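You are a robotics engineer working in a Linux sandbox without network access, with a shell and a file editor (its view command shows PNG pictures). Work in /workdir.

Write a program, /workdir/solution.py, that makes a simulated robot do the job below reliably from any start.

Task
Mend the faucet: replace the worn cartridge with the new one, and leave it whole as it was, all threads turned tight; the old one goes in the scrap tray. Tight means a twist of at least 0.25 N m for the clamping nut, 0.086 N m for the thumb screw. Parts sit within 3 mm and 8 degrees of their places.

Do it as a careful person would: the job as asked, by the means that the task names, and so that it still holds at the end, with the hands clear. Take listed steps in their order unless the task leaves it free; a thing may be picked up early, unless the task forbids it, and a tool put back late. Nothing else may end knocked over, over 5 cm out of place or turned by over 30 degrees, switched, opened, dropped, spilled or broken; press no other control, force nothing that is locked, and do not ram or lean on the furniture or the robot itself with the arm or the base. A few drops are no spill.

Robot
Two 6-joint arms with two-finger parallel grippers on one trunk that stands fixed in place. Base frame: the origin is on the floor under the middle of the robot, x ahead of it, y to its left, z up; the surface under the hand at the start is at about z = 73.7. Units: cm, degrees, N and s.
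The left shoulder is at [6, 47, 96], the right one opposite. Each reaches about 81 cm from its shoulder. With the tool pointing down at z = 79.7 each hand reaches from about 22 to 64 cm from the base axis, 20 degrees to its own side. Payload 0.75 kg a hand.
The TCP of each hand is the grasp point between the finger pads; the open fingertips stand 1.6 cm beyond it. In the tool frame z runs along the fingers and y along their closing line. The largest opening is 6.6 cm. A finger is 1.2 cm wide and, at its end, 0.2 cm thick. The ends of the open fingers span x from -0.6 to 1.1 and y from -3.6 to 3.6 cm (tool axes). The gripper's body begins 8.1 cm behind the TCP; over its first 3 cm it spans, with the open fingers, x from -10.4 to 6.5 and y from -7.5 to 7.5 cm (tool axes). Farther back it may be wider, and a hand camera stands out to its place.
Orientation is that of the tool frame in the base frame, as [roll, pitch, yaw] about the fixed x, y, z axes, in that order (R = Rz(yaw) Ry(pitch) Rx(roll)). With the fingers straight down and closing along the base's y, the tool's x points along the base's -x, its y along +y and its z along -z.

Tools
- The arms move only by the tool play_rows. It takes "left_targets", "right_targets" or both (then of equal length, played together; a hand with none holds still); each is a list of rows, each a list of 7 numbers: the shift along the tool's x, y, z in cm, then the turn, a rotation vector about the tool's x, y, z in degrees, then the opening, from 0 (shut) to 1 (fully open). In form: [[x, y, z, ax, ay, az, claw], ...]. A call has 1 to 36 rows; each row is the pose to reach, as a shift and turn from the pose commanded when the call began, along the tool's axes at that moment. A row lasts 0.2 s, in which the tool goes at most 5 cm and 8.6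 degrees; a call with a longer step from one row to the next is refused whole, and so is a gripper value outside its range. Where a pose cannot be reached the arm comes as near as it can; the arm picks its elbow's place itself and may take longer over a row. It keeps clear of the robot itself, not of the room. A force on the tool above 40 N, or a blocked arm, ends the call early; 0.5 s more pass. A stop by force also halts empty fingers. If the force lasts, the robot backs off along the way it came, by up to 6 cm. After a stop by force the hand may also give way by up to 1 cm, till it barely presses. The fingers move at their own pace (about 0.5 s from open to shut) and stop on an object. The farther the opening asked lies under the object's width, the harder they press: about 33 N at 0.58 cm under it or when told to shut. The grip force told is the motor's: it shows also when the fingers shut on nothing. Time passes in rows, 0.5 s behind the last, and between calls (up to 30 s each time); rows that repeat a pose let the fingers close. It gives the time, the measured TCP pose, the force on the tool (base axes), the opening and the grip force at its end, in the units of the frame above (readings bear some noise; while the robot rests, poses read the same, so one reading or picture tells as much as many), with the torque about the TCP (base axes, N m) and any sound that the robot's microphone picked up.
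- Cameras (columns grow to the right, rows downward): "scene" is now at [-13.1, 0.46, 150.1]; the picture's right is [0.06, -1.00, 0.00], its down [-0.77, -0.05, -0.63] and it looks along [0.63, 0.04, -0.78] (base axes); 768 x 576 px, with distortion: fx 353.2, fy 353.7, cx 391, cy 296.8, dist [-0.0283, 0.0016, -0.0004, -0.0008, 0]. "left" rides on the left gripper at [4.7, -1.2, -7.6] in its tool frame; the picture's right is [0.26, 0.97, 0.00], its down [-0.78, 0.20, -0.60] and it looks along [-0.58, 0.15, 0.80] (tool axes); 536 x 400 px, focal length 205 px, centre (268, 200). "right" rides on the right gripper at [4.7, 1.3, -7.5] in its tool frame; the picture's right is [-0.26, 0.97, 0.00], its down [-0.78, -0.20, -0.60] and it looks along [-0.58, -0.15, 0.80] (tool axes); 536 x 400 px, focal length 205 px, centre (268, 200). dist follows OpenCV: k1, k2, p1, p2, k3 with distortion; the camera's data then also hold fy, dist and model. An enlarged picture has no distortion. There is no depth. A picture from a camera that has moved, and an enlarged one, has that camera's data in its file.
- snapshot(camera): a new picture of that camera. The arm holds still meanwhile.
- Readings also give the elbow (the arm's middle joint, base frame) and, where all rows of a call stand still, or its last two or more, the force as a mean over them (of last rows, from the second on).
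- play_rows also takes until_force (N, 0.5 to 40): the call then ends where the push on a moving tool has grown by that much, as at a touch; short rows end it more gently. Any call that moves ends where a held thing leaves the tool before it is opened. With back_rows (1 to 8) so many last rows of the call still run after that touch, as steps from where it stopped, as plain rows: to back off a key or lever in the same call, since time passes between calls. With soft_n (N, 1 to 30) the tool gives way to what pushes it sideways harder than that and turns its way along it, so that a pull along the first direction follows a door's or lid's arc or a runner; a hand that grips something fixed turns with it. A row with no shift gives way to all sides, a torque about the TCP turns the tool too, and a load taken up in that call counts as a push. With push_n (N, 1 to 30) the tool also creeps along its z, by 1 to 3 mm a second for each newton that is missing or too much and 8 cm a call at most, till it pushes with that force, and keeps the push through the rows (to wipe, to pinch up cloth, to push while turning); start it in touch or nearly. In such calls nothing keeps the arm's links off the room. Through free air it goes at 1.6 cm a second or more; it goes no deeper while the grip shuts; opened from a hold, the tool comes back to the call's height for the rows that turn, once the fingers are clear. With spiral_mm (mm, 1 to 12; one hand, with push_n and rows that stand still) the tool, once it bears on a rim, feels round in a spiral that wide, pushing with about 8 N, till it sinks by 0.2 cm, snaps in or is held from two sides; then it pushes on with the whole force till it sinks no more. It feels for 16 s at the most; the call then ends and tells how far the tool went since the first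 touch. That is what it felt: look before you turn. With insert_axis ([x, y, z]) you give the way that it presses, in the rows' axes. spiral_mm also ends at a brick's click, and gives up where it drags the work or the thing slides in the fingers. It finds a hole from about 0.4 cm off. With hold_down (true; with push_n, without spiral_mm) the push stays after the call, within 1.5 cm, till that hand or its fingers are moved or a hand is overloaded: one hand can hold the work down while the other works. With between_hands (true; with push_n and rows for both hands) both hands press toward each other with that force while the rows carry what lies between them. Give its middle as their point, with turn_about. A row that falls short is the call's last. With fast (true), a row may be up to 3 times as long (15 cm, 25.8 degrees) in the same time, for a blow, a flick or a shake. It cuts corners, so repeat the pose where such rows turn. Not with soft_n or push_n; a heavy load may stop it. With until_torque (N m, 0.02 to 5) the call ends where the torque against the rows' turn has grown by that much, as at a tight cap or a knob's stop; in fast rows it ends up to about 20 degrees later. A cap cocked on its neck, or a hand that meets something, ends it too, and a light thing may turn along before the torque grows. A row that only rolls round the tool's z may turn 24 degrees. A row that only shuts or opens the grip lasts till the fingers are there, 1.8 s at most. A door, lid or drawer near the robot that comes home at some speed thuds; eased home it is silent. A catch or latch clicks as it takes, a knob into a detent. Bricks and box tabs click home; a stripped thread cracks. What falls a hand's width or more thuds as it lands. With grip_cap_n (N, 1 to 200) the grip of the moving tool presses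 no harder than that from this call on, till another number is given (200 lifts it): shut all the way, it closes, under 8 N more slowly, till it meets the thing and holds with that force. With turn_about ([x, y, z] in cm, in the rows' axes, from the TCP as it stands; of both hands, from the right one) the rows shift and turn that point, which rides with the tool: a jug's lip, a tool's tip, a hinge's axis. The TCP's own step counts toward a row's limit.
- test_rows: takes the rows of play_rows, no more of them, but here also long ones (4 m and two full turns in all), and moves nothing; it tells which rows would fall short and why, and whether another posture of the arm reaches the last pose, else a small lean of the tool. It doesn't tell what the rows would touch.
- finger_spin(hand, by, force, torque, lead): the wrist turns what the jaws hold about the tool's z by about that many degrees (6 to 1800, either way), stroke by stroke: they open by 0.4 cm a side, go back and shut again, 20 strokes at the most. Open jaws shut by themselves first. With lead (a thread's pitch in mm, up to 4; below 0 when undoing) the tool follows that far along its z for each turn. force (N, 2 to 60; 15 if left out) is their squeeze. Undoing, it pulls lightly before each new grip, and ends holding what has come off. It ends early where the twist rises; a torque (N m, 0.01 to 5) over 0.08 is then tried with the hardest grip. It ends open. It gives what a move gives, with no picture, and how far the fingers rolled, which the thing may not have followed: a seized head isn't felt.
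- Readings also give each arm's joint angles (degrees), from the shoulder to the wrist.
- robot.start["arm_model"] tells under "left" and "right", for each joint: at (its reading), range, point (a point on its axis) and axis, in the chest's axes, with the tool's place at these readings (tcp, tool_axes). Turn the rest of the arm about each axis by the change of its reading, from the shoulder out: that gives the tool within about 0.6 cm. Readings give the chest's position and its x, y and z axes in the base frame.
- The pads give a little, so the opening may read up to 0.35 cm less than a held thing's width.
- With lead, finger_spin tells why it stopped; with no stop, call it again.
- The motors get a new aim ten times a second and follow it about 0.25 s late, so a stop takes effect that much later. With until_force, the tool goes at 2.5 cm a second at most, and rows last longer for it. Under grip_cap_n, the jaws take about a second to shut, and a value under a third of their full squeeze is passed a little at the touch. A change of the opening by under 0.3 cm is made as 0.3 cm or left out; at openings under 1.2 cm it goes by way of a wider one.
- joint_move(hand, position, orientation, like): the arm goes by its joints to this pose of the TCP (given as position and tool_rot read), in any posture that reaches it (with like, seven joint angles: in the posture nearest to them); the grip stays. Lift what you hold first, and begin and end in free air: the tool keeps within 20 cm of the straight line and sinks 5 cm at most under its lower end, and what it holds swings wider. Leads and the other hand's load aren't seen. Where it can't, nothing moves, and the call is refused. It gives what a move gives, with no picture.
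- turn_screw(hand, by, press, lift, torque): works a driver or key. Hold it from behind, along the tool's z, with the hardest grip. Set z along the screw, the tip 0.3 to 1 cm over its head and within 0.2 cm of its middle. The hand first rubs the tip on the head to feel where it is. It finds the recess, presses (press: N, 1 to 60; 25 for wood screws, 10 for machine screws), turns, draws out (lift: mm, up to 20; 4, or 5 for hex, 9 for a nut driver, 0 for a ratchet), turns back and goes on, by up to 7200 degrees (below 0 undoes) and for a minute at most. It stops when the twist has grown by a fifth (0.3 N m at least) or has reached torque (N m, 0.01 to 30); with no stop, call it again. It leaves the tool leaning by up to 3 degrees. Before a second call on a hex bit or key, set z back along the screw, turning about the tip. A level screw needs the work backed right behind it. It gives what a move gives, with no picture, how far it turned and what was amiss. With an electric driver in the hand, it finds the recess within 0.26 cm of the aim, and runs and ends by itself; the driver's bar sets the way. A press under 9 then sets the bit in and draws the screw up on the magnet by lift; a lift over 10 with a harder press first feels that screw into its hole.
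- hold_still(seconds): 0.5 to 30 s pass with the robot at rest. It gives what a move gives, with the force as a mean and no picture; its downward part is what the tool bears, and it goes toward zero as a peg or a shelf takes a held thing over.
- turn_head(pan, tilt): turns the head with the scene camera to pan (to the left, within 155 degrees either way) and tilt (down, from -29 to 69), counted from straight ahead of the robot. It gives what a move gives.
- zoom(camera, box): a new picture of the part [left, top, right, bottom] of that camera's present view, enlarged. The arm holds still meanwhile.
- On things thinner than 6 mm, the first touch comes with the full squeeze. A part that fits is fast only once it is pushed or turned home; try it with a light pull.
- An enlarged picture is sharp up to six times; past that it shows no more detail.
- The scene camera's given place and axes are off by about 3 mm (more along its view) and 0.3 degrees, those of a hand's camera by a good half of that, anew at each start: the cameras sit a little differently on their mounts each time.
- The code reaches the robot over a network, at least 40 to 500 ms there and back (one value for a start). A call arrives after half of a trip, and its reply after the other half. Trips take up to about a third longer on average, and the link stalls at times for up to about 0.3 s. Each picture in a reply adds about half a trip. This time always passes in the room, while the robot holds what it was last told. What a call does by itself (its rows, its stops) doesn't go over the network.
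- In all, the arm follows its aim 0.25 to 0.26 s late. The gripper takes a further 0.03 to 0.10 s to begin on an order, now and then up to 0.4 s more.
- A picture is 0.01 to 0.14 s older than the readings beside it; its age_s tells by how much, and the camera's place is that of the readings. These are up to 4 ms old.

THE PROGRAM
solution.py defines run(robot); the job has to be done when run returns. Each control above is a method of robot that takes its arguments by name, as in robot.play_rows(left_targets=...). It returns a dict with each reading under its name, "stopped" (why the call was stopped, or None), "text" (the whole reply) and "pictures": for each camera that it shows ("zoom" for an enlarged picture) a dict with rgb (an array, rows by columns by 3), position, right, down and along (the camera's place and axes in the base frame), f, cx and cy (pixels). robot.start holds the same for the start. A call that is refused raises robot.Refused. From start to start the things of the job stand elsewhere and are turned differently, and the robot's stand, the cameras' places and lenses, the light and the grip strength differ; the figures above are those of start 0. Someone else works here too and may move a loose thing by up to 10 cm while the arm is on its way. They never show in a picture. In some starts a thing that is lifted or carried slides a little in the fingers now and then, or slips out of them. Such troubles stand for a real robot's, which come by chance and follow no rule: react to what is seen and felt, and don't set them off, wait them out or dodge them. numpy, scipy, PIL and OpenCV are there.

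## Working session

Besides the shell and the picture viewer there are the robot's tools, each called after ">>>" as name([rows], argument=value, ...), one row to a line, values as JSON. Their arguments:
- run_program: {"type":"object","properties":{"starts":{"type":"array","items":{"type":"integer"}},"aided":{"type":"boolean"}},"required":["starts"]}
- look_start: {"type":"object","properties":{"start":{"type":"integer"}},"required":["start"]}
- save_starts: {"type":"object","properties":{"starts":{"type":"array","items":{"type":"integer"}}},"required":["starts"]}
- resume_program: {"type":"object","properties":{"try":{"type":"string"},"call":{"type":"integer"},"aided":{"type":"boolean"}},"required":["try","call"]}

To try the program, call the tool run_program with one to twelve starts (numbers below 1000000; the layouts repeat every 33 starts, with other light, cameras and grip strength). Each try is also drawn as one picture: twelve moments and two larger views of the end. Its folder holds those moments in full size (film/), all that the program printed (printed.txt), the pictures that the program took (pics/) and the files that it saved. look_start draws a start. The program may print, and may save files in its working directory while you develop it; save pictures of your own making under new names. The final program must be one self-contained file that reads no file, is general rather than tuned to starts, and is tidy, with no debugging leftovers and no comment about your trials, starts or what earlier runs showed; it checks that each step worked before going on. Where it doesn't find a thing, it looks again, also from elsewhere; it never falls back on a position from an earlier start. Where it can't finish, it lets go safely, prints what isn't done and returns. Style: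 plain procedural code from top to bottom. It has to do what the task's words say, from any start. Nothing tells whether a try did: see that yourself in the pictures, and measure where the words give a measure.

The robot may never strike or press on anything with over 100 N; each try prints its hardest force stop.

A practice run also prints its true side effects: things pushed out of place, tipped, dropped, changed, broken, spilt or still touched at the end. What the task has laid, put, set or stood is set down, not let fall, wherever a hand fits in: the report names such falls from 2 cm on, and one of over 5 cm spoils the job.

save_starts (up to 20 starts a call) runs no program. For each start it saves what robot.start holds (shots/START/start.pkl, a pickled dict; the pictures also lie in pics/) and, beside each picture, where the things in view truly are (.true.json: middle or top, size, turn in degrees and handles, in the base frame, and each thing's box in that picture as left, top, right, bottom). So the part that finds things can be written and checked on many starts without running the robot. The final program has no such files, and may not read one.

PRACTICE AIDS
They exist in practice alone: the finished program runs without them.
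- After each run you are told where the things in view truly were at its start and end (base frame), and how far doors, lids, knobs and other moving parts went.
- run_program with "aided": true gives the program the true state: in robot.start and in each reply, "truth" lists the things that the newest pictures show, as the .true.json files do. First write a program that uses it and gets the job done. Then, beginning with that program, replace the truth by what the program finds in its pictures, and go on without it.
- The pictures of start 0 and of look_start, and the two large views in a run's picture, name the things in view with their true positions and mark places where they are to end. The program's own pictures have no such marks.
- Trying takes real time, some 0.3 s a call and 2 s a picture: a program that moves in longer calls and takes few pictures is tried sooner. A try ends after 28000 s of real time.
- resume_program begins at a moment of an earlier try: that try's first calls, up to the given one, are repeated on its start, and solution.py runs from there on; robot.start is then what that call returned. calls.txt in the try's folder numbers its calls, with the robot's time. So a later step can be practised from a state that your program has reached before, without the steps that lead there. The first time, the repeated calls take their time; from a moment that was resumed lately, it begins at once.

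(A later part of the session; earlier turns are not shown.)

```bash
cd /workdir && cat src/g_plan.py
```

```text
# ---------------------------------------------------------------- choosing grips and ways

ROUND = ("nut", "dome", "screw")
TIP = {"worn cartridge": 4.85, "new cartridge": 4.85, "nut": 0.55, "dome": 0.7, "lever": 0.45, "screw": 0.4}  # fingertips over the foot
WIDTH = {"worn cartridge": 0.98, "new cartridge": 0.98, "nut": 4.42, "dome": 5.05, "lever": 3.8, "screw": 1.74}
LEANS = (0, 10, 18, 25, 32, 38, 44, 50, 58, 66)
WAISTS = {"worn cartridge": (2.5, 5.8), "new cartridge": (2.5, 5.8), "nut": (1.4,), "dome": (1.6,), "lever": (0.4, 1.2), "screw": (0.7,)}


def open_width(width):
    return min(width + (1.5 if width < 3.5 else 2.2), FULL_WIDTH)


def grip_on(name, yaw, lean, height=None):
    """The tool's pose in the part's frame, with the middle of the pads on the part's axis."""
    height = height or TIP[name] + 0.6 * np.cos(np.radians(lean)) + abs(np.sin(np.radians(lean)))
    return pointing_down(UP * height, yaw, lean) @ frame([0, 0, -1])


def width_in(name, grip):
    """How wide a part is between the pads: by its ends, by the cartridge's body, or as it is usually taken."""
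    if abs(grip[2, 1]) > 0.7:
        return SHAPE[name][0]["corners"][:, 2].max()
    return 3.2 if "cartridge" in name and apply(grip, [0, 0, 1])[2] < 3.5 else WIDTH[name]


def usual_grips(name):
    """Grips on a standing part, each with its drawback."""
    yaws = range(0, 360, 90 if "cartridge" in name else 20)
    if name == "lever":
        yaws = [side + a for side in (0, 180) for a in range(-45, 46, 15)]
    return [(0, grip_on(name, yaw, lean)) for lean in LEANS for yaw in yaws] + [(3, grip_on(name, yaw, -lean)) for lean in LEANS[1:6] for yaw in yaws]


def rescue_grips(name, source):
    """Grips from above on a fallen part, each with its drawback: the nearer to its top the hand is, the sooner it can be stood up."""
    grips = [grip_on(name, yaw, lean, height) for height in WAISTS[name] for lean in range(-175, 181, 5) for yaw in range(0, 360, 15)]
    if name in ("nut", "dome", "lever"):
        middle = SHAPE[name][0]["corners"][:, 2].max() / 2
        grips += [upright(UP * middle, yaw) @ frame([0, -1, 0], turn([-90, 0, 0]) @ turn([0, 0, roll])) for yaw in range(0, 360, 15) for roll in (0, 180)]
    points, result = points_of(SHAPE[name], source), []
    for grip in [grip for grip in grips if tilt_of(source @ grip) > 115 and abs((source @ grip)[2, 1]) < 0.7]:
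        tool, width = source @ grip, width_in(name, grip)
        if points_of(finger_shape(open_width(width)), tool)[:, 2].min() > points[:, 2].min() - 0.05 and clearance(finger_shape(width + 0.7), tool, points) > 0:
            result.append(((180 - tilt_of(grip)) / 5 + 12 * abs(tool[2, 1]) + 10 * abs(grip[2, 1]) + (width < 1), grip))
    return sorted(result, key=lambda item: item[0])


def seat_of(job, name):
    return raised(job.faucet, SEAT[name])


def place_on_faucet(job, name):
    return raised(seat_of(job, name), job.mounted[name])


def faucet_top(job):
    return points_of(faucet_shape(job.mounted), job.faucet)[:, 2].max()


def obstacles(job, but=None):
    return np.vstack([job.clutter] + [points_of(shape, pose) for shape, pose in known_things(job) if pose is not job.loose.get(but)])


def clearance(shape, pose, points):
    local = apply(inverse(pose), points).T
    return min((piece["planes"][:, :3] @ local + piece["planes"][:, 3:]).max(axis=0).min() for piece in shape if piece["planes"] is not None)


def strain(job, arm, hand, tool, points, rise):
    """How awkward it is to work at this pose and to rise from it; infinite where that can't be done."""
    if not (reaches(arm, tool) and reaches(arm, raised(tool, rise))):
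        return np.inf
    room = min(clearance(hand, raised(tool, height), points) for height in (0, rise / 2, rise))
    if room < 0.1 or apply(tool, np.vstack([piece["corners"] for piece in hand[2:]]))[:, 2].min() < job.faucet[2, 3] + 0.5:
        return np.inf
    angles, spread = angles_for(arm, tool), length((tool[:3, 3] - arm.shoulder)[:2])
    return (angles[5] / 110) ** 4 + (angles[3] / 45) ** 2 + (180 - tilt_of(tool)) / 20 + 1 / (room + 0.3) + 20 / angles[2] + (32 / spread) ** 6


def rise_from(job, name, pose):
    """How far the hand rises straight up from a part's place: clear of what lies under it where it sits on the faucet."""
    if length((pose - job.faucet)[:2, 3]) > 1:
        return 6.0
    return {"nut": 6.7, "dome": 7.0}.get(name, 3.2)


def easiest(job, arm, name, grip, poses, points):
    """Of these poses of a part, the one that is the easiest with this grip, as (strain, pose)."""
    hand = hand_shape(open_width(width_in(name, grip)))
    choices = [(strain(job, arm, hand, pose @ grip, points, rise_from(job, name, pose)), pose) for pose in poses]
    return min([(np.inf, None)] + choices, key=lambda item: item[0])


def plan_grip(job, arms, name, source, targets=None):
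    """The arm and grip that take a part the most easily from source, and on to one of the targets if any are given."""
    points, best = obstacles(job, name), (np.inf, None)
    for drawback, grip in rescue_grips(name, source) if tilt_of(source) > 30 else usual_grips(name):
        least = drawback + (180 - tilt_of(source @ grip) + (180 - tilt_of(grip) if targets else 0)) / 20
        for arm in arms if least < best[0] else ():
            total = drawback + easiest(job, arm, name, grip, [source], points)[0]
            if targets and total < best[0]:
                total += easiest(job, arm, name, grip, targets, points)[0]
            best = min(best, (total, (arm, grip)), key=lambda item: item[0])
    return best[1]


def plan_strokes(job, arm, name):
    """The least lean that leaves the hand room to turn a threaded part, and the yaws between which it can go."""
    seat, points = seat_of(job, name), obstacles(job)
    middle = round(heading_to(arm, seat[:3, 3]) - yaw_of(seat))
    choices = []
    for lean in LEANS:
        ends = [middle, middle]
        for end, way in enumerate((-5, 5)):
            while abs(ends[end] - middle) < 90 and easiest(job, arm, name, grip_on(name, ends[end] + way, lean), [seat], points)[0] < np.inf:
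                ends[end] += way
        choices.append((lean, *ends))
    if not any(high - low >= 20 for _, low, high in choices):
        raise Stuck(f"the hand has no room to turn the {name}")
    return max(choices, key=lambda item: min(item[2] - item[1], 80) - item[0])


def goals_of(job, name):
    """The poses in which a part may end: on its seat, or in the middle of the scrap tray."""
    place = raised(job.tray, 0.4) if name == "worn cartridge" else seat_of(job, name)
    return [place @ upright(0, yaw) for yaw in range(0, 360, {"lever": 360, "new cartridge": 180}.get(name, 20))]


def free_spots(job, arm, toward, tilt):
    """Poses on bare table, well apart from other things, in which the arm can set down what it holds; the best first.

    The part is tipped by tilt in the way that makes the hand lean less.
    """
    points, shape = obstacles(job), SHAPE[arm.held]
    hinge = np.cross(UP, arm.hold[2, :3]) + 0.01 * arm.hold[1, :3]
    tipped = frame(axes=turn(tilt * hinge / length(hinge)))
    tipped = raised(tipped, -points_of(shape, tipped)[:, 2].min())
    gaps = np.minimum(ndimage.distance_transform_edt(job.bare) * CELL + 1, KDTree(points[:, :2]).query(GRID[..., :2])[0])
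    places, rooms = GRID[::3, ::3].reshape(-1, 3) + UP * job.faucet[2, 3], gaps[::3, ::3].ravel()
    costs = np.linalg.norm((places - toward)[:, :2], axis=1) / 10 + 50 / np.clip(rooms, 1, 9)
    for index in [index for index in costs.argsort() if rooms[index] > (6 if tilt else 3)]:
        facing = heading_to(arm, places[index]) - yaw_of(tipped @ inverse(arm.hold)) + 180
        poses = [upright(places[index], facing + yaw) @ tipped for yaw in range(-120, 121, 30)]
        poses = [pose for pose in poses if reaches(arm, pose @ inverse(arm.hold)) and at_places(gaps, points_of(shape, pose)).min() > 1.5]
        choices = [easiest(job, arm, arm.held, inverse(arm.hold), [pose], points) for pose in poses]
        yield from (pose for effort, pose in sorted(choices, key=lambda item: item[0])[:3] if effort < 7)


def no_lower_than(arm, pose, level):
    """The pose raised to this level, and drawn in as far as the arm's length then asks."""
    pose, inward = raised(pose, max(level - pose[2, 3], 0)), np.r_[arm.shoulder[:2] - pose[:2, 3], 0]
    while angles_for(arm, pose)[2] < 15:
        pose = frame(0.3 * inward / length(inward)) @ pose
    return pose


def way_across(arm, start, goal, level):
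    """The tool's way by the joints from over the start to over the goal, no lower than this level."""
    ends = [no_lower_than(arm, pose, level) for pose in (start, goal)]
    first, last = (angles_for(arm, pose) for pose in ends)
    count = int(max(length((ends[1] - ends[0])[:3, 3]) / 3, abs(last - first).max() / 12) * (2 if arm.held else 1)) + 2
    shares = (1 - np.cos(np.linspace(0, np.pi, count + 1))) / 2
    return [no_lower_than(arm, true_pose(arm, first + (last - first) * share, arm.errors), level) for share in shares]


def travel(job, arm, goal):
    """Go to the goal, crossing on the lowest level that is well clear of everything; a load is carried as low as it can be."""
    start, points = tool_pose(arm), obstacles(job)
    bodies = [(hand_shape(arm.width), np.eye(4))] + ([(shape_of(job, arm.held), arm.hold)] if arm.held else [])
    floor = job.faucet[2, 3] + 7.5 + max(pose[2, 3] - points_of(shape, pose @ at)[:, 2].min() for shape, at in bodies for pose in (start, goal))

    def is_clear(pose, gap):
        return all(clearance(shape, pose @ at, points) > gap for shape, at in bodies)

    for level in floor + np.arange(22):
        across = way_across(arm, start, goal, level)
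        if all(is_clear(pose, 1.5) for pose in across):
            break
    heights = np.array([pose[2, 3] for pose in [start, *across, goal]])
    for k, pose in enumerate(across if arm.held else (), 1):
        while heights[k] > floor + 0.5 and is_clear(raised(pose, heights[k] - 1 - pose[2, 3]), 2):
            heights[k] -= 1
    heights = ndimage.maximum_filter(np.minimum(np.maximum.accumulate(heights), np.maximum.accumulate(heights[::-1])[::-1]), 3)
    corners = [start, *(raised(pose, height - pose[2, 3]) for pose, height in zip(across, heights[1:])), goal]
    follow(arm, [pose for a, b in zip(corners, corners[1:]) for pose in between(a, b, 2.5 if arm.held else 3, 20)])


def rest_pose(arm):
    return pointing_down(arm.shoulder + [24, 0, 14])


def park(job, arm):
    if length((tool_pose(arm) - rest_pose(arm))[:3, 3]) > 5:
        travel(job, arm, rest_pose(arm))


def calibrate(job, arm):
    """Look at the faucet from as near as is safe, with the wrist rolled in three ways."""
    centre, hand, points = apply(job.faucet, UP * 16), hand_shape(FULL_WIDTH), obstacles(job)
    for roll in (0, -60, 60, -30, 30, 0):
        nearest = 9 if arm.sightings else 13
        poses = [pointing_down(centre, heading_to(arm, centre), lean) @ frame([0, 0, -distance], turn([0, 0, roll]))
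                 for distance in range(nearest, 40, 3) for lean in LEANS]
        poses = [pose for pose in poses if reaches(arm, raised(pose, 1)) and clearance(hand, pose, points) > nearest / 4]
        if poses and len(arm.sightings) < 3:
            travel(job, arm, poses[0])
            sight(job, arm)
    if arm is job.worker and len(arm.sightings) < 2:
        raise Stuck("the hand's camera doesn't make out the faucet")


def take_turn(job, arm):
    """Make way for this arm, and get to know it if it hasn't worked yet."""
    for other in job.arms.values():
        if other is not arm:
            park(job, other)
    if not arm.sightings:
        calibrate(job, arm)


def look_around(job, place):
    """Views of the table: by the head with the arms out of the way, then by the hands, from near this place outward."""
    for arm in job.arms.values():
        park(job, arm)
    for aside in (0, -30, 30):
        yield scene_view(job, pan_to(place) + aside)
    if job.faucet is None:
        return
    spots = sorted([[x, y] for x in (24, 40, 56) for y in range(-40, 61, 20)], key=lambda spot: length(spot - place[:2]))
    for spot in [place[:2]] + spots:
        hand, points = hand_shape(FULL_WIDTH), obstacles(job)
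        choices = [(arm, upright([*spot, job.faucet[2, 3] + height], heading_to(arm, spot)) @ pointing_down([-back, 0, 0], 0, lean))
                   for back in (3, 10) for arm in (job.worker, job.helper) for lean in (0, 15, 30) for height in (19, 26)]
        for arm, pose in [(arm, pose) for arm, pose in choices if not arm.held and reaches(arm, pose) and clearance(hand, pose, points) > 2.5][:1]:
            take_turn(job, arm)
            travel(job, arm, pose)
            yield hand_view(arm)
```

```bash
cd /workdir && cat src/h_steps.py
```

```text
def locate_tray(job):
    near = job.faucet[:3, 3] - [0, 20, 0] if job.tray is None else job.tray[:3, 3]
    for view in look_around(job, near):
        tray = find_tray(job, view)
        if tray is not None:
            job.tray = tray
            return
    raise Stuck("the scrap tray isn't to be found")


def locate(job, name):
    """Find a part that is in no known place: back on the faucet if it fell there, or else lying about."""
    if fell_on_faucet(job):
        park(job, job.worker)
        error = seat_error(job, name)
        if error and error[0] < CAUGHT[name]:
            mount(job, name, error[0])
            return
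    for view in look_around(job, job.last_seen):
        pose = find_part(job, view, name)
        if pose is not None:
            job.loose[name] = levelled(pose, TIP[name] + 1)
            print("located", name, pose[:3, 3], "tilt", tilt_of(pose)); tr(TRUE_NAME[name])  # dev
            return
    raise Stuck(f"the {name} isn't to be found")


# ---------------------------------------------------------------- handling the parts

ENTRY = {"new cartridge": 1.96, "nut": 2.1, "dome": 2.8, "lever": 1.95, "screw": 1.2}  # over its seat, a part meets a narrow fit
CAUGHT = {"worn cartridge": 1.3, "new cartridge": 1.3, "nut": 0.75, "dome": 0.8, "lever": 0.7, "screw": 0.6}  # under this height it has entered that fit
SEATED = {"new cartridge": 0.55, "nut": 0.8, "dome": 0.35, "lever": 0.38, "screw": 0.6}  # and under this it is in place
PUSHES = {"new cartridge": (0, 3, 6, 9, 12, 16), "dome": (0, 4, 8, 12, 16, 20), "lever": (0, 2, 4)}
STANDS_UP = {"worn cartridge": 20, "new cartridge": 20, "nut": 40, "dome": 30, "lever": 40, "screw": 0}  # let go at less tilt, it stands
PITCH = {"nut": 0.15, "screw": 0.07}
THREAD_TURNS = 3.3
TIGHT = {"nut": 0.25, "screw": 0.086}  # N m
FEELING_LEAN = 15  # when the hand leans more, the joints' friction blurs the twist that it feels, and the slipping grip has to set it


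def mount(job, name, height):
    job.mounted[name] = height
    if name == "lever" and job.screw_in_lever:
        job.mounted["screw"] = max(height, THREAD_TURNS * PITCH["screw"])


def unmount(job, name):
    if name in ("lever", "screw"):
        job.screw_in_lever = name == "lever" and "screw" in job.mounted
    for part in list(job.mounted)[list(job.mounted).index(name):]:
        del job.mounted[part]


def height_over(arm, pose):
    return (tool_pose(arm) @ arm.hold - pose)[2, 3]


def grasp(arm, name, pose, force=200):
    """Shut the fingers on a part; where they catch on something wider under it, try a little higher."""
    start, arm.sought = tool_pose(arm), name
    width = width_in(name, inverse(pose) @ start)
    for height in (0, 0.25, 0.5):
        if height:
            settle(arm, raised(start, height), 0.1)
        set_grip(arm, 0, force)
        show(arm, "grasp " + name)  # dev
        excess = arm.width - width + 0.1
        if abs(excess) < (0.4 if tilt_of(pose) < 30 else 0.65):
            arm.held, arm.hold, arm.span, arm.sought = name, inverse(tool_pose(arm)) @ pose, width, None
            return
        set_grip(arm, max(open_width(width), min(arm.width + 0.6, FULL_WIDTH)))
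        if excess < 0:
            break
    raise Mishap(f"the fingers didn't get hold of the {name}")


def release(arm):
    move(arm, tool_pose(arm), push=0)
    set_grip(arm, open_width(arm.span))
    arm.held = None


def light_step(arm):
    """How far past a touch the hand may be sent down for it to bear on with some 6 N."""
    return float(np.clip(6 * np.radians(leverage(arm, arm.angles) ** 2 / STIFFNESS).sum(), 0.25, 0.7))


def work_down(arm, target, twist, push=0):
    """Let the held part down by one step toward the target, twisting it to and fro; gives how far it sank."""
    before = height_over(arm, target)
    goal = raised(target, before - light_step(arm))
    path = between(tool_pose(arm), goal @ inverse(arm.hold), 0.3, 5)
    if twist:
        path += [goal @ upright(0, twist * a) @ inverse(arm.hold) for a in (0.6, 1, 0.4, -0.4, -1, -0.4, 0.4, 0.7, 0, -0.5, 0)]
    follow(arm, path, push)
    print("      down", twist, push, (tool_pose(arm) @ arm.hold - target)[:3, 3], arm.robot.last[arm.side + "_force"], TRUTH.get(TRUE_NAME[arm.held], {}).get("centre"))  # dev
    return before - height_over(arm, target)


def lower(arm, target, floor, twist=0):
    """Let the held part down till it bears on something or is only floor cm over the target."""
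    while height_over(arm, target) > floor:
        if work_down(arm, target, 0) < 0.3 * light_step(arm) and (not twist or work_down(arm, target, twist) < 0.12):
            break


def reach_mounted(job, arm, name, grip):
    place = place_on_faucet(job, name)
    above = raised(place @ grip, max(faucet_top(job) + 1.2 - place[2, 3] - TIP[name], 2))
    take_turn(job, arm)
    set_grip(arm, FULL_WIDTH)
    travel(job, arm, above)
    sight(job, arm)
    set_grip(arm, open_width(WIDTH[name] + (1.2 if name == "screw" else 0)))
    settle(arm, above, 0.2)
    arm.sought = name
    move(arm, place @ grip, 1.0)
    settle(arm, place @ grip, 0.12)


def swivel(arm, place, name, lean, last, push=None):
    """Swing the hand round a part's axis to this yaw."""
    middle = heading_to(arm, place[:3, 3]) - yaw_of(place)
    first = middle + wrap(yaw_of(inverse(place) @ tool_pose(arm)) + 180 - middle)
    count = int(abs(last - first) / (8 if lean else 20 if push is None else 15)) + 1
    follow(arm, [place @ grip_on(name, yaw, lean) for yaw in np.linspace(first, last, count + 1)[1:]], push)


def comes_free(arm, pull=0):
    """Try the held part with a pull."""
    before = tool_pose(arm)
    move(arm, raised(before, 0.7), 0.3, push=-pull)
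    show(arm, "pulled %d %.2f" % (pull, (tool_pose(arm) - before)[2, 3])); tr(TRUE_NAME[arm.held])  # dev
    return (tool_pose(arm) - before)[2, 3] > 0.3


def unscrew(job, arm, name):
    """Undo a thread stroke by stroke; ends with the free part in the fingers."""
    lean, low, high = plan_strokes(job, arm, name)
    print("strokes", name, lean, low, high)  # dev
    reach_mounted(job, arm, name, grip_on(name, low, lean))
    turns = job.mounted[name] / PITCH[name]
    while turns < 2.5 * THREAD_TURNS:
        grasp(arm, name, place_on_faucet(job, name))
        turns += (high - low) / 360
        job.mounted[name] = min(turns, THREAD_TURNS) * PITCH[name]
        place = place_on_faucet(job, name)
        swivel(arm, place, name, lean, high, 0)
        show(arm, "turned %.2f" % turns); tr(TRUE_NAME[name])  # dev
        if turns > THREAD_TURNS and comes_free(arm, 1):
            return
        release(arm)
        swivel(arm, place, name, lean, low)
        settle(arm, place @ grip_on(name, low, lean), 0.15)
    raise Stuck(f"the {name} doesn't come undone")


def take_off(job, arm, name):
    """Free a part and draw it straight up off the faucet; the screw is undone and left to ride in the lever."""
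    if name == "lever" and job.mounted.get("screw", np.inf) < 1:
        unscrew(job, arm, "screw")
        move(arm, raised(tool_pose(arm), -0.5), 0.3, push=0)
        release(arm)
        move(arm, raised(tool_pose(arm), 2), 1.0)
    place = place_on_faucet(job, name)
    if name in PITCH and job.mounted[name] < THREAD_TURNS * PITCH[name] + 0.2:
        unscrew(job, arm, name)
    else:
        plan = name == "worn cartridge" and plan_grip(job, [arm], name, place, goals_of(job, name)) or plan_grip(job, [arm], name, place)
        if not plan:
            raise Stuck(f"the {name} is out of reach")
        reach_mounted(job, arm, name, plan[1])
        grasp(arm, name, place)
        if not any(comes_free(arm, pull) for pull in range(1, 7 if name in ("nut", "lever", "screw") else 27, 5)):
            job.mounted[name] = 0.0
            raise Mishap(f"the {name} doesn't come off")
    unmount(job, name)
    place = upright(place[:3, 3], yaw_of(tool_pose(arm) @ arm.hold))
    for pull in (0, 0, 0, 5, 10, 15):
        if height_over(arm, place) < 1.5:
            move(arm, raised(place, height_over(arm, place) + 1.2) @ inverse(arm.hold), 0.4, push=-pull)
    move(arm, raised(place, faucet_top(job) + 1.2 - place[2, 3]) @ inverse(arm.hold), 0.6, push=0)
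    check_hold(job, arm)
    tr(TRUE_NAME[name])  # dev


def set_down(job, arm, target):
    name = arm.held
    travel(job, arm, raised(target, 3.5) @ inverse(arm.hold))
    check_hold(job, arm)
    if within_tray(job, target[:3, 3], 0) and not tray_is_there(job, hand_view(arm)):
        locate_tray(job)
        if not within_tray(job, target[:3, 3], 3):
            raise Mishap("the scrap tray has been moved")
    move(arm, raised(target, 0.9) @ inverse(arm.hold), 0.8)
    lower(arm, target, -2)
    pose = tool_pose(arm) @ arm.hold
    print("set down", name, pose[:3, 3], "over", height_over(arm, target), "tilt", tilt_of(pose)); tr(TRUE_NAME[name])  # dev
    if abs(height_over(arm, target)) > 1.3:
        job.bare &= np.linalg.norm(GRID[..., :2] - target[:2, 3], axis=2) > 4
        raise Mishap(f"the {name} finds no footing there")
    release(arm)
    job.last_seen = pose[:3, 3]
    if tilt_of(target) < 1:
        job.loose[name] = upright(pose[:3, 3], yaw_of(pose))
    move(arm, raised(tool_pose(arm), 4), 1.0)


def lay_down(job, arm, toward, suits=lambda spot: True):
    """Set the held part down on bare table, as near to upright as the grip allows, and if possible in a pose that suits."""
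    for tilt in (*range(0, STANDS_UP[arm.held], 9), 90, 180):
        spots = free_spots(job, arm, toward, tilt)
        for first in spots:
            set_down(job, arm, first if suits(first) else next(filter(suits, spots), first))
            return
    raise Stuck(f"there is no room for the {arm.held}")


def pick_up(job, arm, name, grip):
    expected = job.loose[name]
    take_turn(job, arm)
    set_grip(arm, FULL_WIDTH)
    travel(job, arm, raised(expected @ grip, 5.5))
    for height, span in ((4, 70), (0, 30)):
        if not look_at_loose(job, arm, name, span):
            job.last_seen = job.loose.pop(name)[:3, 3]
            raise Mishap(f"the {name} is no longer where it was")
        if length((job.loose[name] - expected)[:2, 3]) > 2.5 or length(turn_of(inverse(expected) @ job.loose[name])) > 25:
            raise Mishap(f"the {name} lies otherwise than it seemed")
        if height:
            set_grip(arm, open_width(width_in(name, grip)))
            settle(arm, raised(job.loose[name] @ grip, height), 0.25)
            move(arm, raised(job.loose[name] @ grip, 0.5), 1.0)
    settle(arm, job.loose[name] @ grip, 0.12)
    grasp(arm, name, job.loose[name])
    del job.loose[name]
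    move(arm, raised(tool_pose(arm), 3), 0.8, push=0)
    check_hold(job, arm)
    tr(TRUE_NAME[name])  # dev


def insert(job, arm, target):
    """Bring the held part down onto the faucet till it has entered its fit, feeling round in a spiral if need be."""
    name = arm.held
    travel(job, arm, raised(target, faucet_top(job) + 1.0 - target[2, 3]) @ inverse(arm.hold))
    check_hold(job, arm)
    settle(arm, raised(target, faucet_top(job) + 0.6 - target[2, 3]) @ inverse(arm.hold), 0.15)
    for attempt in range(12):
        aside = frame(0.13 * np.sqrt(max(attempt - 1, 0)) * turn([0, 0, 137.5 * attempt])[0]) @ target
        settle(arm, raised(aside, ENTRY[name] + 0.45) @ inverse(arm.hold))
        lower(arm, aside, 0.15, 10 if name in ROUND else 6)
        print("   insert", name, attempt, "%.2f" % height_over(arm, target)); tr(TRUE_NAME[name])  # dev
        if height_over(arm, target) < CAUGHT[name]:
            return
        move(arm, raised(aside, ENTRY[name] + 0.45) @ inverse(arm.hold), 0.5, push=0)
        check_hold(job, arm)
    raise Mishap(f"the {name} doesn't go in")


def put_on(job, arm, target):
    """Fit the held part and press it home; the dome is home when it has snapped on."""
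    name, arm.snapped = arm.held, False
    insert(job, arm, target)
    for push in PUSHES.get(name, ()):
        work_down(arm, target, 5, push)
        if height_over(arm, target) < (-0.6 if name == "dome" else 0.1) or arm.snapped and push:
            break
    release(arm)
    mount(job, name, THREAD_TURNS * PITCH.get(name, 0))
    tr(TRUE_NAME[name])  # dev
    move(arm, raised(tool_pose(arm), 3), 1.0)


def twist_of(arm):
    """The torque that the wrist's last joint puts on the held part about the vertical, clockwise."""
    axis = tool_pose(arm)[:3, 2]
    readings = [arm.torque] + [note(arm, arm.robot.hold_still(seconds=0.5))[arm.side + "_torque"] for _ in range(2)]
    return float(np.mean(readings, axis=0) @ axis / axis[2])


def pull_tight(job, arm, name, lean, first, last):
    """One stroke in small steps, with a grip that slips at about twice the twist asked for; tells whether that twist was felt."""
    place, (step, force) = seat_of(job, name), {"nut": (2.5, 27), "screw": (5, 32)}[name]
    swivel(arm, place, name, lean, first - step)
    idle, twist = twist_of(arm), 0
    grasp(arm, name, place, force)
    for yaw in np.arange(first - step, last + step, -step)[:12]:
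        swivel(arm, place, name, lean, yaw - step, 0)
        twist = max(twist, twist_of(arm) - idle)
        show(arm, "tight idle %.3f twist %.3f lag %s" % (idle, twist, TRACE[-1][4] - TRACE[-1][5])); tr(TRUE_NAME[name])  # dev
        if twist > 1.8 * TIGHT[name] and lean < FEELING_LEAN:
            break
    release(arm)
    return twist > 1.3 * TIGHT[name]


def screw_in(job, arm, name):
    """Run a thread down with a light grip that slips once it is home, then pull it tight."""
    lean, low, high = plan_strokes(job, arm, name)
    print("strokes", name, lean, low, high)  # dev
    reach_mounted(job, arm, name, grip_on(name, high, lean))
    angle_left, pulls = 360 * job.mounted[name] / PITCH[name] + (0 if lean < FEELING_LEAN else 60), 0
    while pulls < 8:
        place = place_on_faucet(job, name)
        if angle_left > 0:
            stroke = min(angle_left, high - low)
            grasp(arm, name, place, 12 if pulls < 2 else 22)
            swivel(arm, place, name, lean, high - stroke, 3)
            show(arm, "in %.0f lag %s" % (angle_left, (TRACE[-1][4] - TRACE[-1][5]))); tr(TRUE_NAME[name])  # dev
            angle_left -= stroke
            job.mounted[name] = angle_left / 360 * PITCH[name]
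            release(arm)
        elif pull_tight(job, arm, name, lean, high, low) or (lean >= FEELING_LEAN and pulls):
            move(arm, raised(tool_pose(arm), 2), 1.0)
            return
        else:
            angle_left, pulls = 90, pulls + 1
        swivel(arm, place, name, lean, high)
        settle(arm, place @ grip_on(name, high, lean), 0.15)
    raise Mishap(f"the {name} doesn't get tight")
```

```bash
cd /workdir && cat src/f_find.py src/e_look.py
```

```text
# ---------------------------------------------------------------- finding things on the table

ROUGH_LEVEL = 73.7
CELL = 0.5
GRID = np.dstack([*np.meshgrid(np.arange(12, 80, CELL), np.arange(-70, 80, CELL), indexing="ij"), np.zeros((136, 300))])


def at_places(cells, places):
    return sample(cells.astype(np.float32), ((places - GRID[0, 0]) / CELL)[..., 1::-1])


def pan_to(place):
    return float(np.degrees(np.arctan2(place[1], place[0] + 15)))


def scene_view(job, pan):
    """A view is a picture with its camera's name and pose, and the whole picture that it was cut from."""
    job.robot.turn_head(pan=pan, tilt=55)
    whole = job.robot.snapshot(camera="scene")["pictures"]["scene"]
    field = apply(upright(whole["position"] * [1, 1, 0], pan), [[x, y, ROUGH_LEVEL] for x in (35, 85) for y in (-50, 50)])
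    picture = close_up(job.robot, "scene", whole, apply(inverse(camera_pose(whole)), field), 0)
    return SimpleNamespace(name="scene", picture=picture, camera=camera_pose(picture), whole=whole)


def hand_view(arm):
    picture = hand_picture(arm)
    return SimpleNamespace(name=arm.side, picture=picture, camera=tool_pose(arm) @ arm.camera, whole=picture)


def known_things(job):
    things = [(PLINTH, np.eye(4)), (faucet_shape(job.mounted), job.faucet), (TRAY, job.tray), (LEAFLET, job.leaflet)]
    return [thing for thing in things if thing[1] is not None] + [(shape_of(job, name), pose) for name, pose in job.loose.items()]


def covers_in(job, view):
    covers = [(shape, inverse(view.camera) @ pose) for shape, pose in known_things(job)]
    return covers + (hand_covers(job, job.arms[view.name]) if view.name in job.arms else [])


def top_view(view, level, covers):
    """The log colour that the view shows at each cell of the grid on this level, and whether it sees that cell."""
    rgb = np.asarray(view.picture["rgb"], np.float32)
    clear = np.pad(np.ones(np.array(rgb.shape[:2]) - 2, np.uint8), 1)
    for shape, pose in covers:
        for piece in shape:
            corners = apply(pose, np.vstack([piece["corners"], piece["edges"][:, :3]]))
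            if (corners[:, 2] > 0).sum() > 2:
                cv2.fillConvexPoly(clear, cv2.convexHull(project(view.picture, corners[corners[:, 2] > 0]).astype(np.int32)), 0)
    points = apply(inverse(view.camera), GRID + UP * level)
    pixels = project(view.picture, points) - 0.5
    seen = (sample(cv2.erode(clear, np.ones((5, 5))), pixels) > 0) & (points[..., 2] > 3)
    return np.log(sample(cv2.GaussianBlur(rgb, (0, 0), 1.2), pixels) + 5), seen


def hues_against(colours, background):
    """Redness and blueness of each cell, against the usual hue of the background cells."""
    hues = colours[..., ::2] - colours[..., 1:2]
    return hues - np.median(hues[background], axis=0) if background.any() else hues * 0


def rectangles(vote, half, count):
    """The best places for a rectangle with positive votes within it and negative ones round it, as (score, pose)."""
    offsets = np.dstack(np.meshgrid(*[np.arange(-30, 31) * CELL] * 2, indexing="ij"))
    scores = []
    for yaw in range(0, 180, 5):
        outside = (abs(offsets @ turn([0, 0, yaw])[:2, :2]) - half).max(axis=2)
        inner, border = (cv2.filter2D(vote.astype(np.float32), -1, mask / (outside < 0).sum()) for mask in (outside < 0, abs(outside - 0.8) < 0.8))
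        scores.append(np.where(inner > 0.18, inner - border, 0))
    yaws, scores = np.argmax(scores, axis=0) * 5, np.max(scores, axis=0)
    peaks = np.argwhere((scores == ndimage.maximum_filter(scores, 21)) & (scores > 0.25))
    return sorted([(scores[i, j], upright(GRID[i, j], yaws[i, j])) for i, j in peaks], key=lambda item: -item[0])[:count]


def slab_places(job, view):
    """Places where something like the stand's dark slab lies on the green table."""
    colours, seen = top_view(view, ROUGH_LEVEL + 5.5, covers_in(job, view))
    green = seen & (colours[..., 1] - colours[..., 0] > 0.1) & (colours[..., 1] - colours[..., 2] > -0.12) & (np.linalg.norm(GRID, axis=2) < 60)
    if not green.any():
        return []
    redness, shade = hues_against(colours, green)[..., 0], colours[..., 1] - np.median(colours[green][:, 1])
    slab = (abs(redness - 0.43) < 0.24) & (abs(shade + 0.55) < 0.65)
    return [raised(pose, ROUGH_LEVEL) for _, pose in rectangles(seen * np.where(slab, 1, np.where(redness < 0.15, -1, -0.3)), (8, 10.3), 6)]


def find_faucet(job, view):
    shape, back = faucet_shape(job.mounted), inverse(view.camera)
    for rough in slab_places(job, view):
        picture = close_up(job.robot, view.name, view.whole, points_of(shape, back @ rough), 22)
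        fits = []
        for side in (0, 90, 180, 270):
            guesses = [back @ rough @ upright(UP * height, side + yaw) for height in (-1, 1) for yaw in range(-22, 23, 2)]
            fits.append(search(picture, shape, guesses, 80, [3, 3, 3, 0.3, 0.3, 5], [(PLINTH, back)], (0, 0, 8), 2))
        levers = [fit(picture, SHAPE["lever"], pose @ frame(UP * SEAT["lever"]), [0.1, 0.1, 0.1, 1, 1, 1], reach=3)[1] for pose, _ in fits]
        pose, support = fits[np.argmax(np.add(levers, [2 * support for _, support in fits]))]
        keep(picture, shape, pose, [], "faucet %.2f" % support); print("faucet", np.array([f[1] for f in fits]), np.array(levers))  # dev
        if support > 0.45:
            pose = view.camera @ pose
            return upright(apply(pose, UP * 8) - UP * 8, yaw_of(pose))
    return None


def on_level(view, pose, point, level):
    """A pose moved along the line of sight till this point of it lies on the level."""
    ray = point - view.camera[:3, 3]
    return frame(ray * (level - point[2]) / ray[2]) @ pose


def find_leaflet(job, view):
    faucet = inverse(view.camera) @ job.faucet
    poses = [faucet @ upright([x, y, 0], yaw) for x in (12, 20, 28) for y in range(-30, 31, 10) for yaw in range(-24, 25, 2)]
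    pose, support = search(view.picture, LEAFLET, poses, 40, [5, 5, 5, 1, 1, 3], covers_in(job, view))
    pose = view.camera @ pose
    print("leaflet %.2f" % support)  # dev
    return on_level(view, upright(pose[:3, 3], yaw_of(pose)), pose[:3, 3], job.faucet[2, 3]) if support > 0.5 else None


def map_table(job, view):
    """Where the view shows bare table, and points round whatever else lies on it."""
    colours, seen = top_view(view, job.faucet[2, 3], covers_in(job, view))
    usual = job.bare if job.bare is not None else np.linalg.norm(GRID[..., :2] - job.faucet[:2, 3], axis=2) < 28
    alike = np.linalg.norm(hues_against(colours, seen & usual), axis=2) < 0.17
    bare = ndimage.binary_opening(ndimage.median_filter(seen & alike, 3), iterations=2)
    other = ndimage.binary_opening(seen & ~bare, iterations=3)
    return bare, GRID[other & ndimage.binary_dilation(bare)] + UP * (job.faucet[2, 3] + 2.3)


def tray_votes(job, view):
    """For each cell: 1 where the view shows the tray's red, -1 where it shows the table."""
    colours, seen = top_view(view, job.faucet[2, 3] + 1.5, [cover for cover in covers_in(job, view) if cover[0] is not TRAY])
    red = seen & (colours[..., 0] - colours[..., 1] > 0.7) & (colours[..., 1] - colours[..., 2] < 0.35)
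    return 1.0 * red - (seen & (np.linalg.norm(hues_against(colours, seen & job.bare & ~red), axis=2) < 0.2) & ~red)


def find_tray(job, view):
    for score, pose in rectangles(tray_votes(job, view) * table_area(job), (6.7, 5.2), 1):
        print("tray %.2f" % score, pose[:2, 3], yaw_of(pose))  # dev
        return raised(pose, job.faucet[2, 3])
    return None


def within_tray(job, points, margin):
    return (abs(apply(inverse(job.tray), points)[..., :2]) < np.array([6.5, 5]) - margin).all(axis=-1)


def tray_is_there(job, view):
    votes = tray_votes(job, view)[within_tray(job, GRID, 1)]
    print("tray votes", (votes < 0).sum(), (votes > 0).sum(), len(votes))  # dev
    return (votes < 0).sum() <= 0.12 * (votes > 0).sum()


def table_area(job):
    """The cells over the table, with the strip that the robot's plinth hides from its head."""
    cells = np.argwhere(job.bare)
    hull = cv2.convexHull(np.vstack([cells, cells[cells[:, 0] < cells[:, 0].min() + 4] - [16, 0]])[:, ::-1].astype(np.int32))
    return cv2.fillConvexPoly(np.zeros(job.bare.shape, np.uint8), hull, 1) > 0


def odd_spots(job, view, name):
    """Places on the table, the stand and the tray where something small stands out, as (how much, place)."""
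    spots, covers = [], covers_in(job, view)
    high_covers = [([piece for piece in shape if not any(piece is low for low in STAND[:3] + TRAY)], pose) for shape, pose in covers]
    for pose, height, half in ((job.faucet, 0, None), (job.faucet, 6.13, (7.5, 10)), (job.tray, 0.4, (6.5, 5))):
        level = pose[2, 3] + height
        colours, seen = top_view(view, level + 1.2, high_covers if half else covers)
        if half:
            area = seen = seen & (abs(apply(inverse(pose), GRID)[..., :2]) < np.array(half) - 0.5).all(axis=2)
            hues = hues_against(colours, seen)
            odd = colours[..., 1] - (np.median(colours[seen][:, 1]) if seen.any() else 0) > 0.4
        else:
            area, hues = table_area(job), hues_against(colours, seen & job.bare)
            odd = np.linalg.norm(hues, axis=2) > 0.2
        mask = (seen & (hues[..., 1] > 0.3 if name == "new cartridge" else odd)).astype(np.float32)
        peaks = ndimage.gaussian_filter(mask, 2.2) - 1.3 * ndimage.gaussian_filter(mask, 7)
        found = np.argwhere((peaks == ndimage.maximum_filter(peaks, 9)) & (peaks > 0.05) & area)
        spots += [(peaks[i, j], GRID[i, j] + UP * level) for i, j in found]
    return spots


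def resting_poses(name, place):
    """The poses in which a part can rest with its bulk over this place."""
    poses = []
    for tip, roll in RESTS[name]:
        for yaw in (0,) if name in ROUND and tip != 90 else range(0, 360, 15):
            pose = frame(axes=turn([0, 0, yaw]) @ turn([0, tip, 0]) @ turn([0, 0, roll]))
            poses.append(frame(place - [*apply(pose, UP * 1.5)[:2], points_of(SHAPE[name], pose)[:, 2].min()]) @ pose)
    return poses


def perched_poses(job, name):
    """The poses in which a part can have come to rest on the faucet, short of its seat."""
    tips = [np.eye(3)] + [turn(15 * turn([0, 0, way])[0]) for way in range(0, 360, 45)]
    yaws = (0,) if name in ROUND else range(0, 360, 15)
    return [seat_of(job, name) @ frame(UP * height, tip) @ upright(0, yaw) for height in (1, 2.5, 4, 5.5) for tip in tips for yaw in yaws]


def match_part(job, view, name, poses):
    back = inverse(view.camera)
    poses, covers = [back @ pose for pose in poses], covers_in(job, view)
    picture = close_up(job.robot, view.name, view.whole, np.vstack([points_of(SHAPE[name], pose) for pose in poses]), 20)
    pose, support = search(picture, SHAPE[name], poses, 56, [1, 1, 1, 3, 3, 8], covers, (0, 0, 1.5), 6)
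    keep(picture, SHAPE[name], pose, covers, "%s %.2f" % (name, support)); print("   match", name, "%.2f" % support, (view.camera @ pose)[:3, 3])  # dev
    return view.camera @ pose, support


def find_part(job, view, name):
    """The pose of a loose part in this view, or None."""
    spots = sorted(odd_spots(job, view, name), key=lambda spot: length((spot[1] - job.last_seen)[:2]) / 150 - spot[0])
    print("   spots", [(round(float(a), 2), b) for a, b in spots[:8]])  # dev
    choices = [resting_poses(name, place) for _, place in spots[:8]]
    if fell_on_faucet(job):
        choices.append(perched_poses(job, name))
    best = (None, 0.48)
    for poses in choices:
        best = max(best, match_part(job, view, name, poses), key=lambda item: item[1])
        if best[1] > 0.6:
            break
    return best[0]


def fell_on_faucet(job):
    return length((job.last_seen - job.faucet[:3, 3])[:2]) < 7


def seat_error(job, name):
    """By how much the head sees a part stand over its seat on the faucet and turned from it; None where it isn't seen there."""
    view = scene_view(job, pan_to(job.faucet[:3, 3]))
    faucet, others = inverse(view.camera) @ job.faucet, {part: height for part, height in job.mounted.items() if part != name}
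    picture = close_up(job.robot, "scene", view.whole, apply(faucet, [UP * 2, UP * 23]), 10)
    covers = [(faucet_shape({**others, name: 0})[len(STAND):], faucet)]
    faucet = search(picture, STAND, [faucet], 24, [1, 1, 1, 0.3, 0.3, 0.5], covers, (0, 0, 10))[0]
    covers = [(faucet_shape(others), faucet)]
    fits = [fit(picture, SHAPE[name], faucet @ upright(UP * (SEAT[name] + height), yaw), [0.05, 0.05, 0.3, 1.5, 1.5, 4], covers, 4)
            for height in np.arange(0, 3.1, 0.2) for yaw in ((-10, -5, 0, 5, 10) if name == "lever" else (0,))]
    fits += [fit(picture, SHAPE[name], pose @ frame(axes=turn([x, y, 0])), [0.08, 0.08, 0.3, 1.5, 1.5, 4], covers, 4)
             for pose, _ in sorted(fits, key=lambda item: -item[1])[:4] for x in (-3, 0, 3) for y in (-3, 0, 3)]
    pose, support = max(fits, key=lambda item: item[1])
    keep(picture, SHAPE[name], pose, covers, "seat %.2f" % support)  # dev
    pose = inverse(faucet) @ pose
    print("   seat", name, "%.2f" % support, pose[:3, 3] - UP * SEAT[name], turn_of(pose), np.array([f[1] for f in fits][:16])); tr(TRUE_NAME[name])  # dev
    return (pose[2, 3] - SEAT[name], yaw_of(pose)) if support > 0.36 else None


# ---------------------------------------------------------------- looking with a hand's camera

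ERROR_SIZES = np.array([1, 0.7, 0.7, 3, 3, 2, 0.4, 0.4, 0.4, 0.2, 0.2, 0.15, 0.2, 0.2, 0.2])


def hand_picture(arm):
    return arm.robot.snapshot(camera=arm.side)["pictures"][arm.side]


def seen_from(arm, pose):
    return inverse(tool_pose(arm) @ arm.camera) @ pose


def finger_cover(arm):
    return finger_shape(arm.width), inverse(arm.camera)


def shape_of(job, name):
    """A part's shape, with the screw where that rides in the lever."""
    return SHAPE[name] + (lifted(SHAPE["screw"], 2.41) if name == "lever" and job.screw_in_lever else [])


def hand_covers(job, arm):
    return [finger_cover(arm)] + ([(shape_of(job, arm.held), inverse(arm.camera) @ arm.hold)] if arm.held else [])


def sight(job, arm, picture=None):
    """Tell from the faucet in the hand's picture where the hand truly is, and correct the arm's errors by that."""
    picture = picture or hand_picture(arm)
    covers = hand_covers(job, arm)
    doubt = (-4, 0, 4) if len(arm.sightings) < 2 else (0,)
    guesses = [seen_from(arm, turned(job.faucet, [x, y, z], tool_pose(arm)[:3, 3])) for x in doubt for y in doubt for z in doubt]
    pose, support = search(picture, faucet_shape(job.mounted), guesses, 20, [1, 1, 1, 5, 5, 5], covers, (0, 0, 15))
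    if support < 0.52:
        print("   sight failed %.2f" % support)  # dev
        return False
    arm.sightings.append((arm.angles, pose @ frame(UP * 17)))

    def misses(errors):
        camera, result = frame(errors[9:12], turn(errors[12:])) @ arm.mount, [errors / ERROR_SIZES / 2]
        for angles, seen in arm.sightings:
            gap = inverse(raised(job.faucet, 17)) @ true_pose(arm, angles, errors) @ camera @ seen
            result.append(np.r_[gap[:3, 3] / 0.08, turn_of(gap) / 0.4] * 15 / length(seen[:3, 3]))
        return np.hstack(result)

    before = misses(arm.errors)[-6:] * [.08, .08, .08, .4, .4, .4]  # dev
    arm.errors = least_squares(misses, arm.errors, loss="soft_l1", x_scale=ERROR_SIZES, max_nfev=25, ftol=1e-4).x
    arm.camera = frame(arm.errors[9:12], turn(arm.errors[12:])) @ arm.mount
    print("   sight %.2f" % support, before, misses(arm.errors)[-6:] * [.08, .08, .08, .4, .4, .4])  # dev
    return True


def close_up(robot, camera, view, points, margin):
    """An enlarged picture of these points, given in the frame of a camera whose whole picture is like view."""
    pixels, size = project(view, points), np.array(view["rgb"].shape[1::-1])
    half = size * np.clip(((np.ptp(pixels, axis=0) + 2 * margin) / size).max(), 1 / 6, 1) / 2
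    middle = np.clip((pixels.min(axis=0) + pixels.max(axis=0)) / 2, half, size - half)
    return robot.zoom(camera=camera, box=np.round(np.r_[middle - half, middle + half]).astype(int).tolist())["pictures"]["zoom"]


def hand_close_up(arm, shape, pose, margin):
    return close_up(arm.robot, arm.side, arm.view, points_of(shape, pose), margin)


def slack_in(pose, shifts, turns):
    """Slacks along and about the outer axes, taken over to the axes of this pose."""
    return np.sqrt(np.square([shifts, turns]) @ pose[:3, :3] ** 2).ravel()


def check_hold(job, arm):
    """Measure anew how the held part lies in the fingers, in which it may have slid."""
    shape, centre = shape_of(job, arm.held), apply(inverse(arm.hold), [0, 0, 1])
    covers = [finger_cover(arm), (STAND, seen_from(arm, job.faucet))]
    picture = hand_close_up(arm, shape, inverse(arm.camera) @ arm.hold, 35)
    for span in (12, 36):
        guesses = [inverse(arm.camera) @ turned(arm.hold, [0, a, 0], [0, 0, 1]) for a in range(-span, span + 1, 6)]
        pose, support = search(picture, shape, guesses, 2 * span, slack_in(arm.hold, [0.3, 0.15, 0.3], [1.5, 5, 3]), covers, centre)
        print("   hold %s %.2f" % (arm.held, support), (arm.camera @ pose)[:3, 3], "change", (arm.camera @ pose - arm.hold)[:3, 3], turn_of(arm.camera @ pose @ inverse(arm.hold)))  # dev
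        keep(picture, shape, pose, covers, "hold %.2f" % support)  # dev
        if support > 0.4:
            arm.hold = arm.camera @ pose
            return


def look_at_loose(job, arm, name, span):
    """Measure anew where a part lies; tells whether it was seen near its known place."""
    shape, known, height = shape_of(job, name), job.loose[name], TIP[name] + 1
    standing = tilt_of(known) < 1
    rolls = (0,) if name in ROUND else (0, -10, 10) if standing else range(-45, 46, 15)
    guesses = [seen_from(arm, turned(known @ upright(0, roll), UP * yaw, apply(known, UP * height)))
               for roll in rolls for yaw in ((0,) if standing else (0, -10, 10))]
    covers = [finger_cover(arm), (faucet_shape(job.mounted), seen_from(arm, job.faucet))]
    picture = hand_close_up(arm, shape, guesses[0], 40)
    slack = slack_in(known, [1, 1, 0.5], [1.5, 1.5, 10] if standing else [10, 10, 10])
    pose, support = search(picture, shape, guesses, span, slack, covers, UP * height)
    keep(picture, shape, pose, covers, "loose %.2f" % support)  # dev
    pose = tool_pose(arm) @ arm.camera @ pose
    print("   loose %s %.2f" % (name, support), pose[:3, 3], "change", (pose - job.loose[name])[:3, 3], turn_of(pose @ inverse(job.loose[name])))  # dev
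    if support > 0.35:
        job.loose[name] = levelled(pose, height)
    return support > 0.35
```

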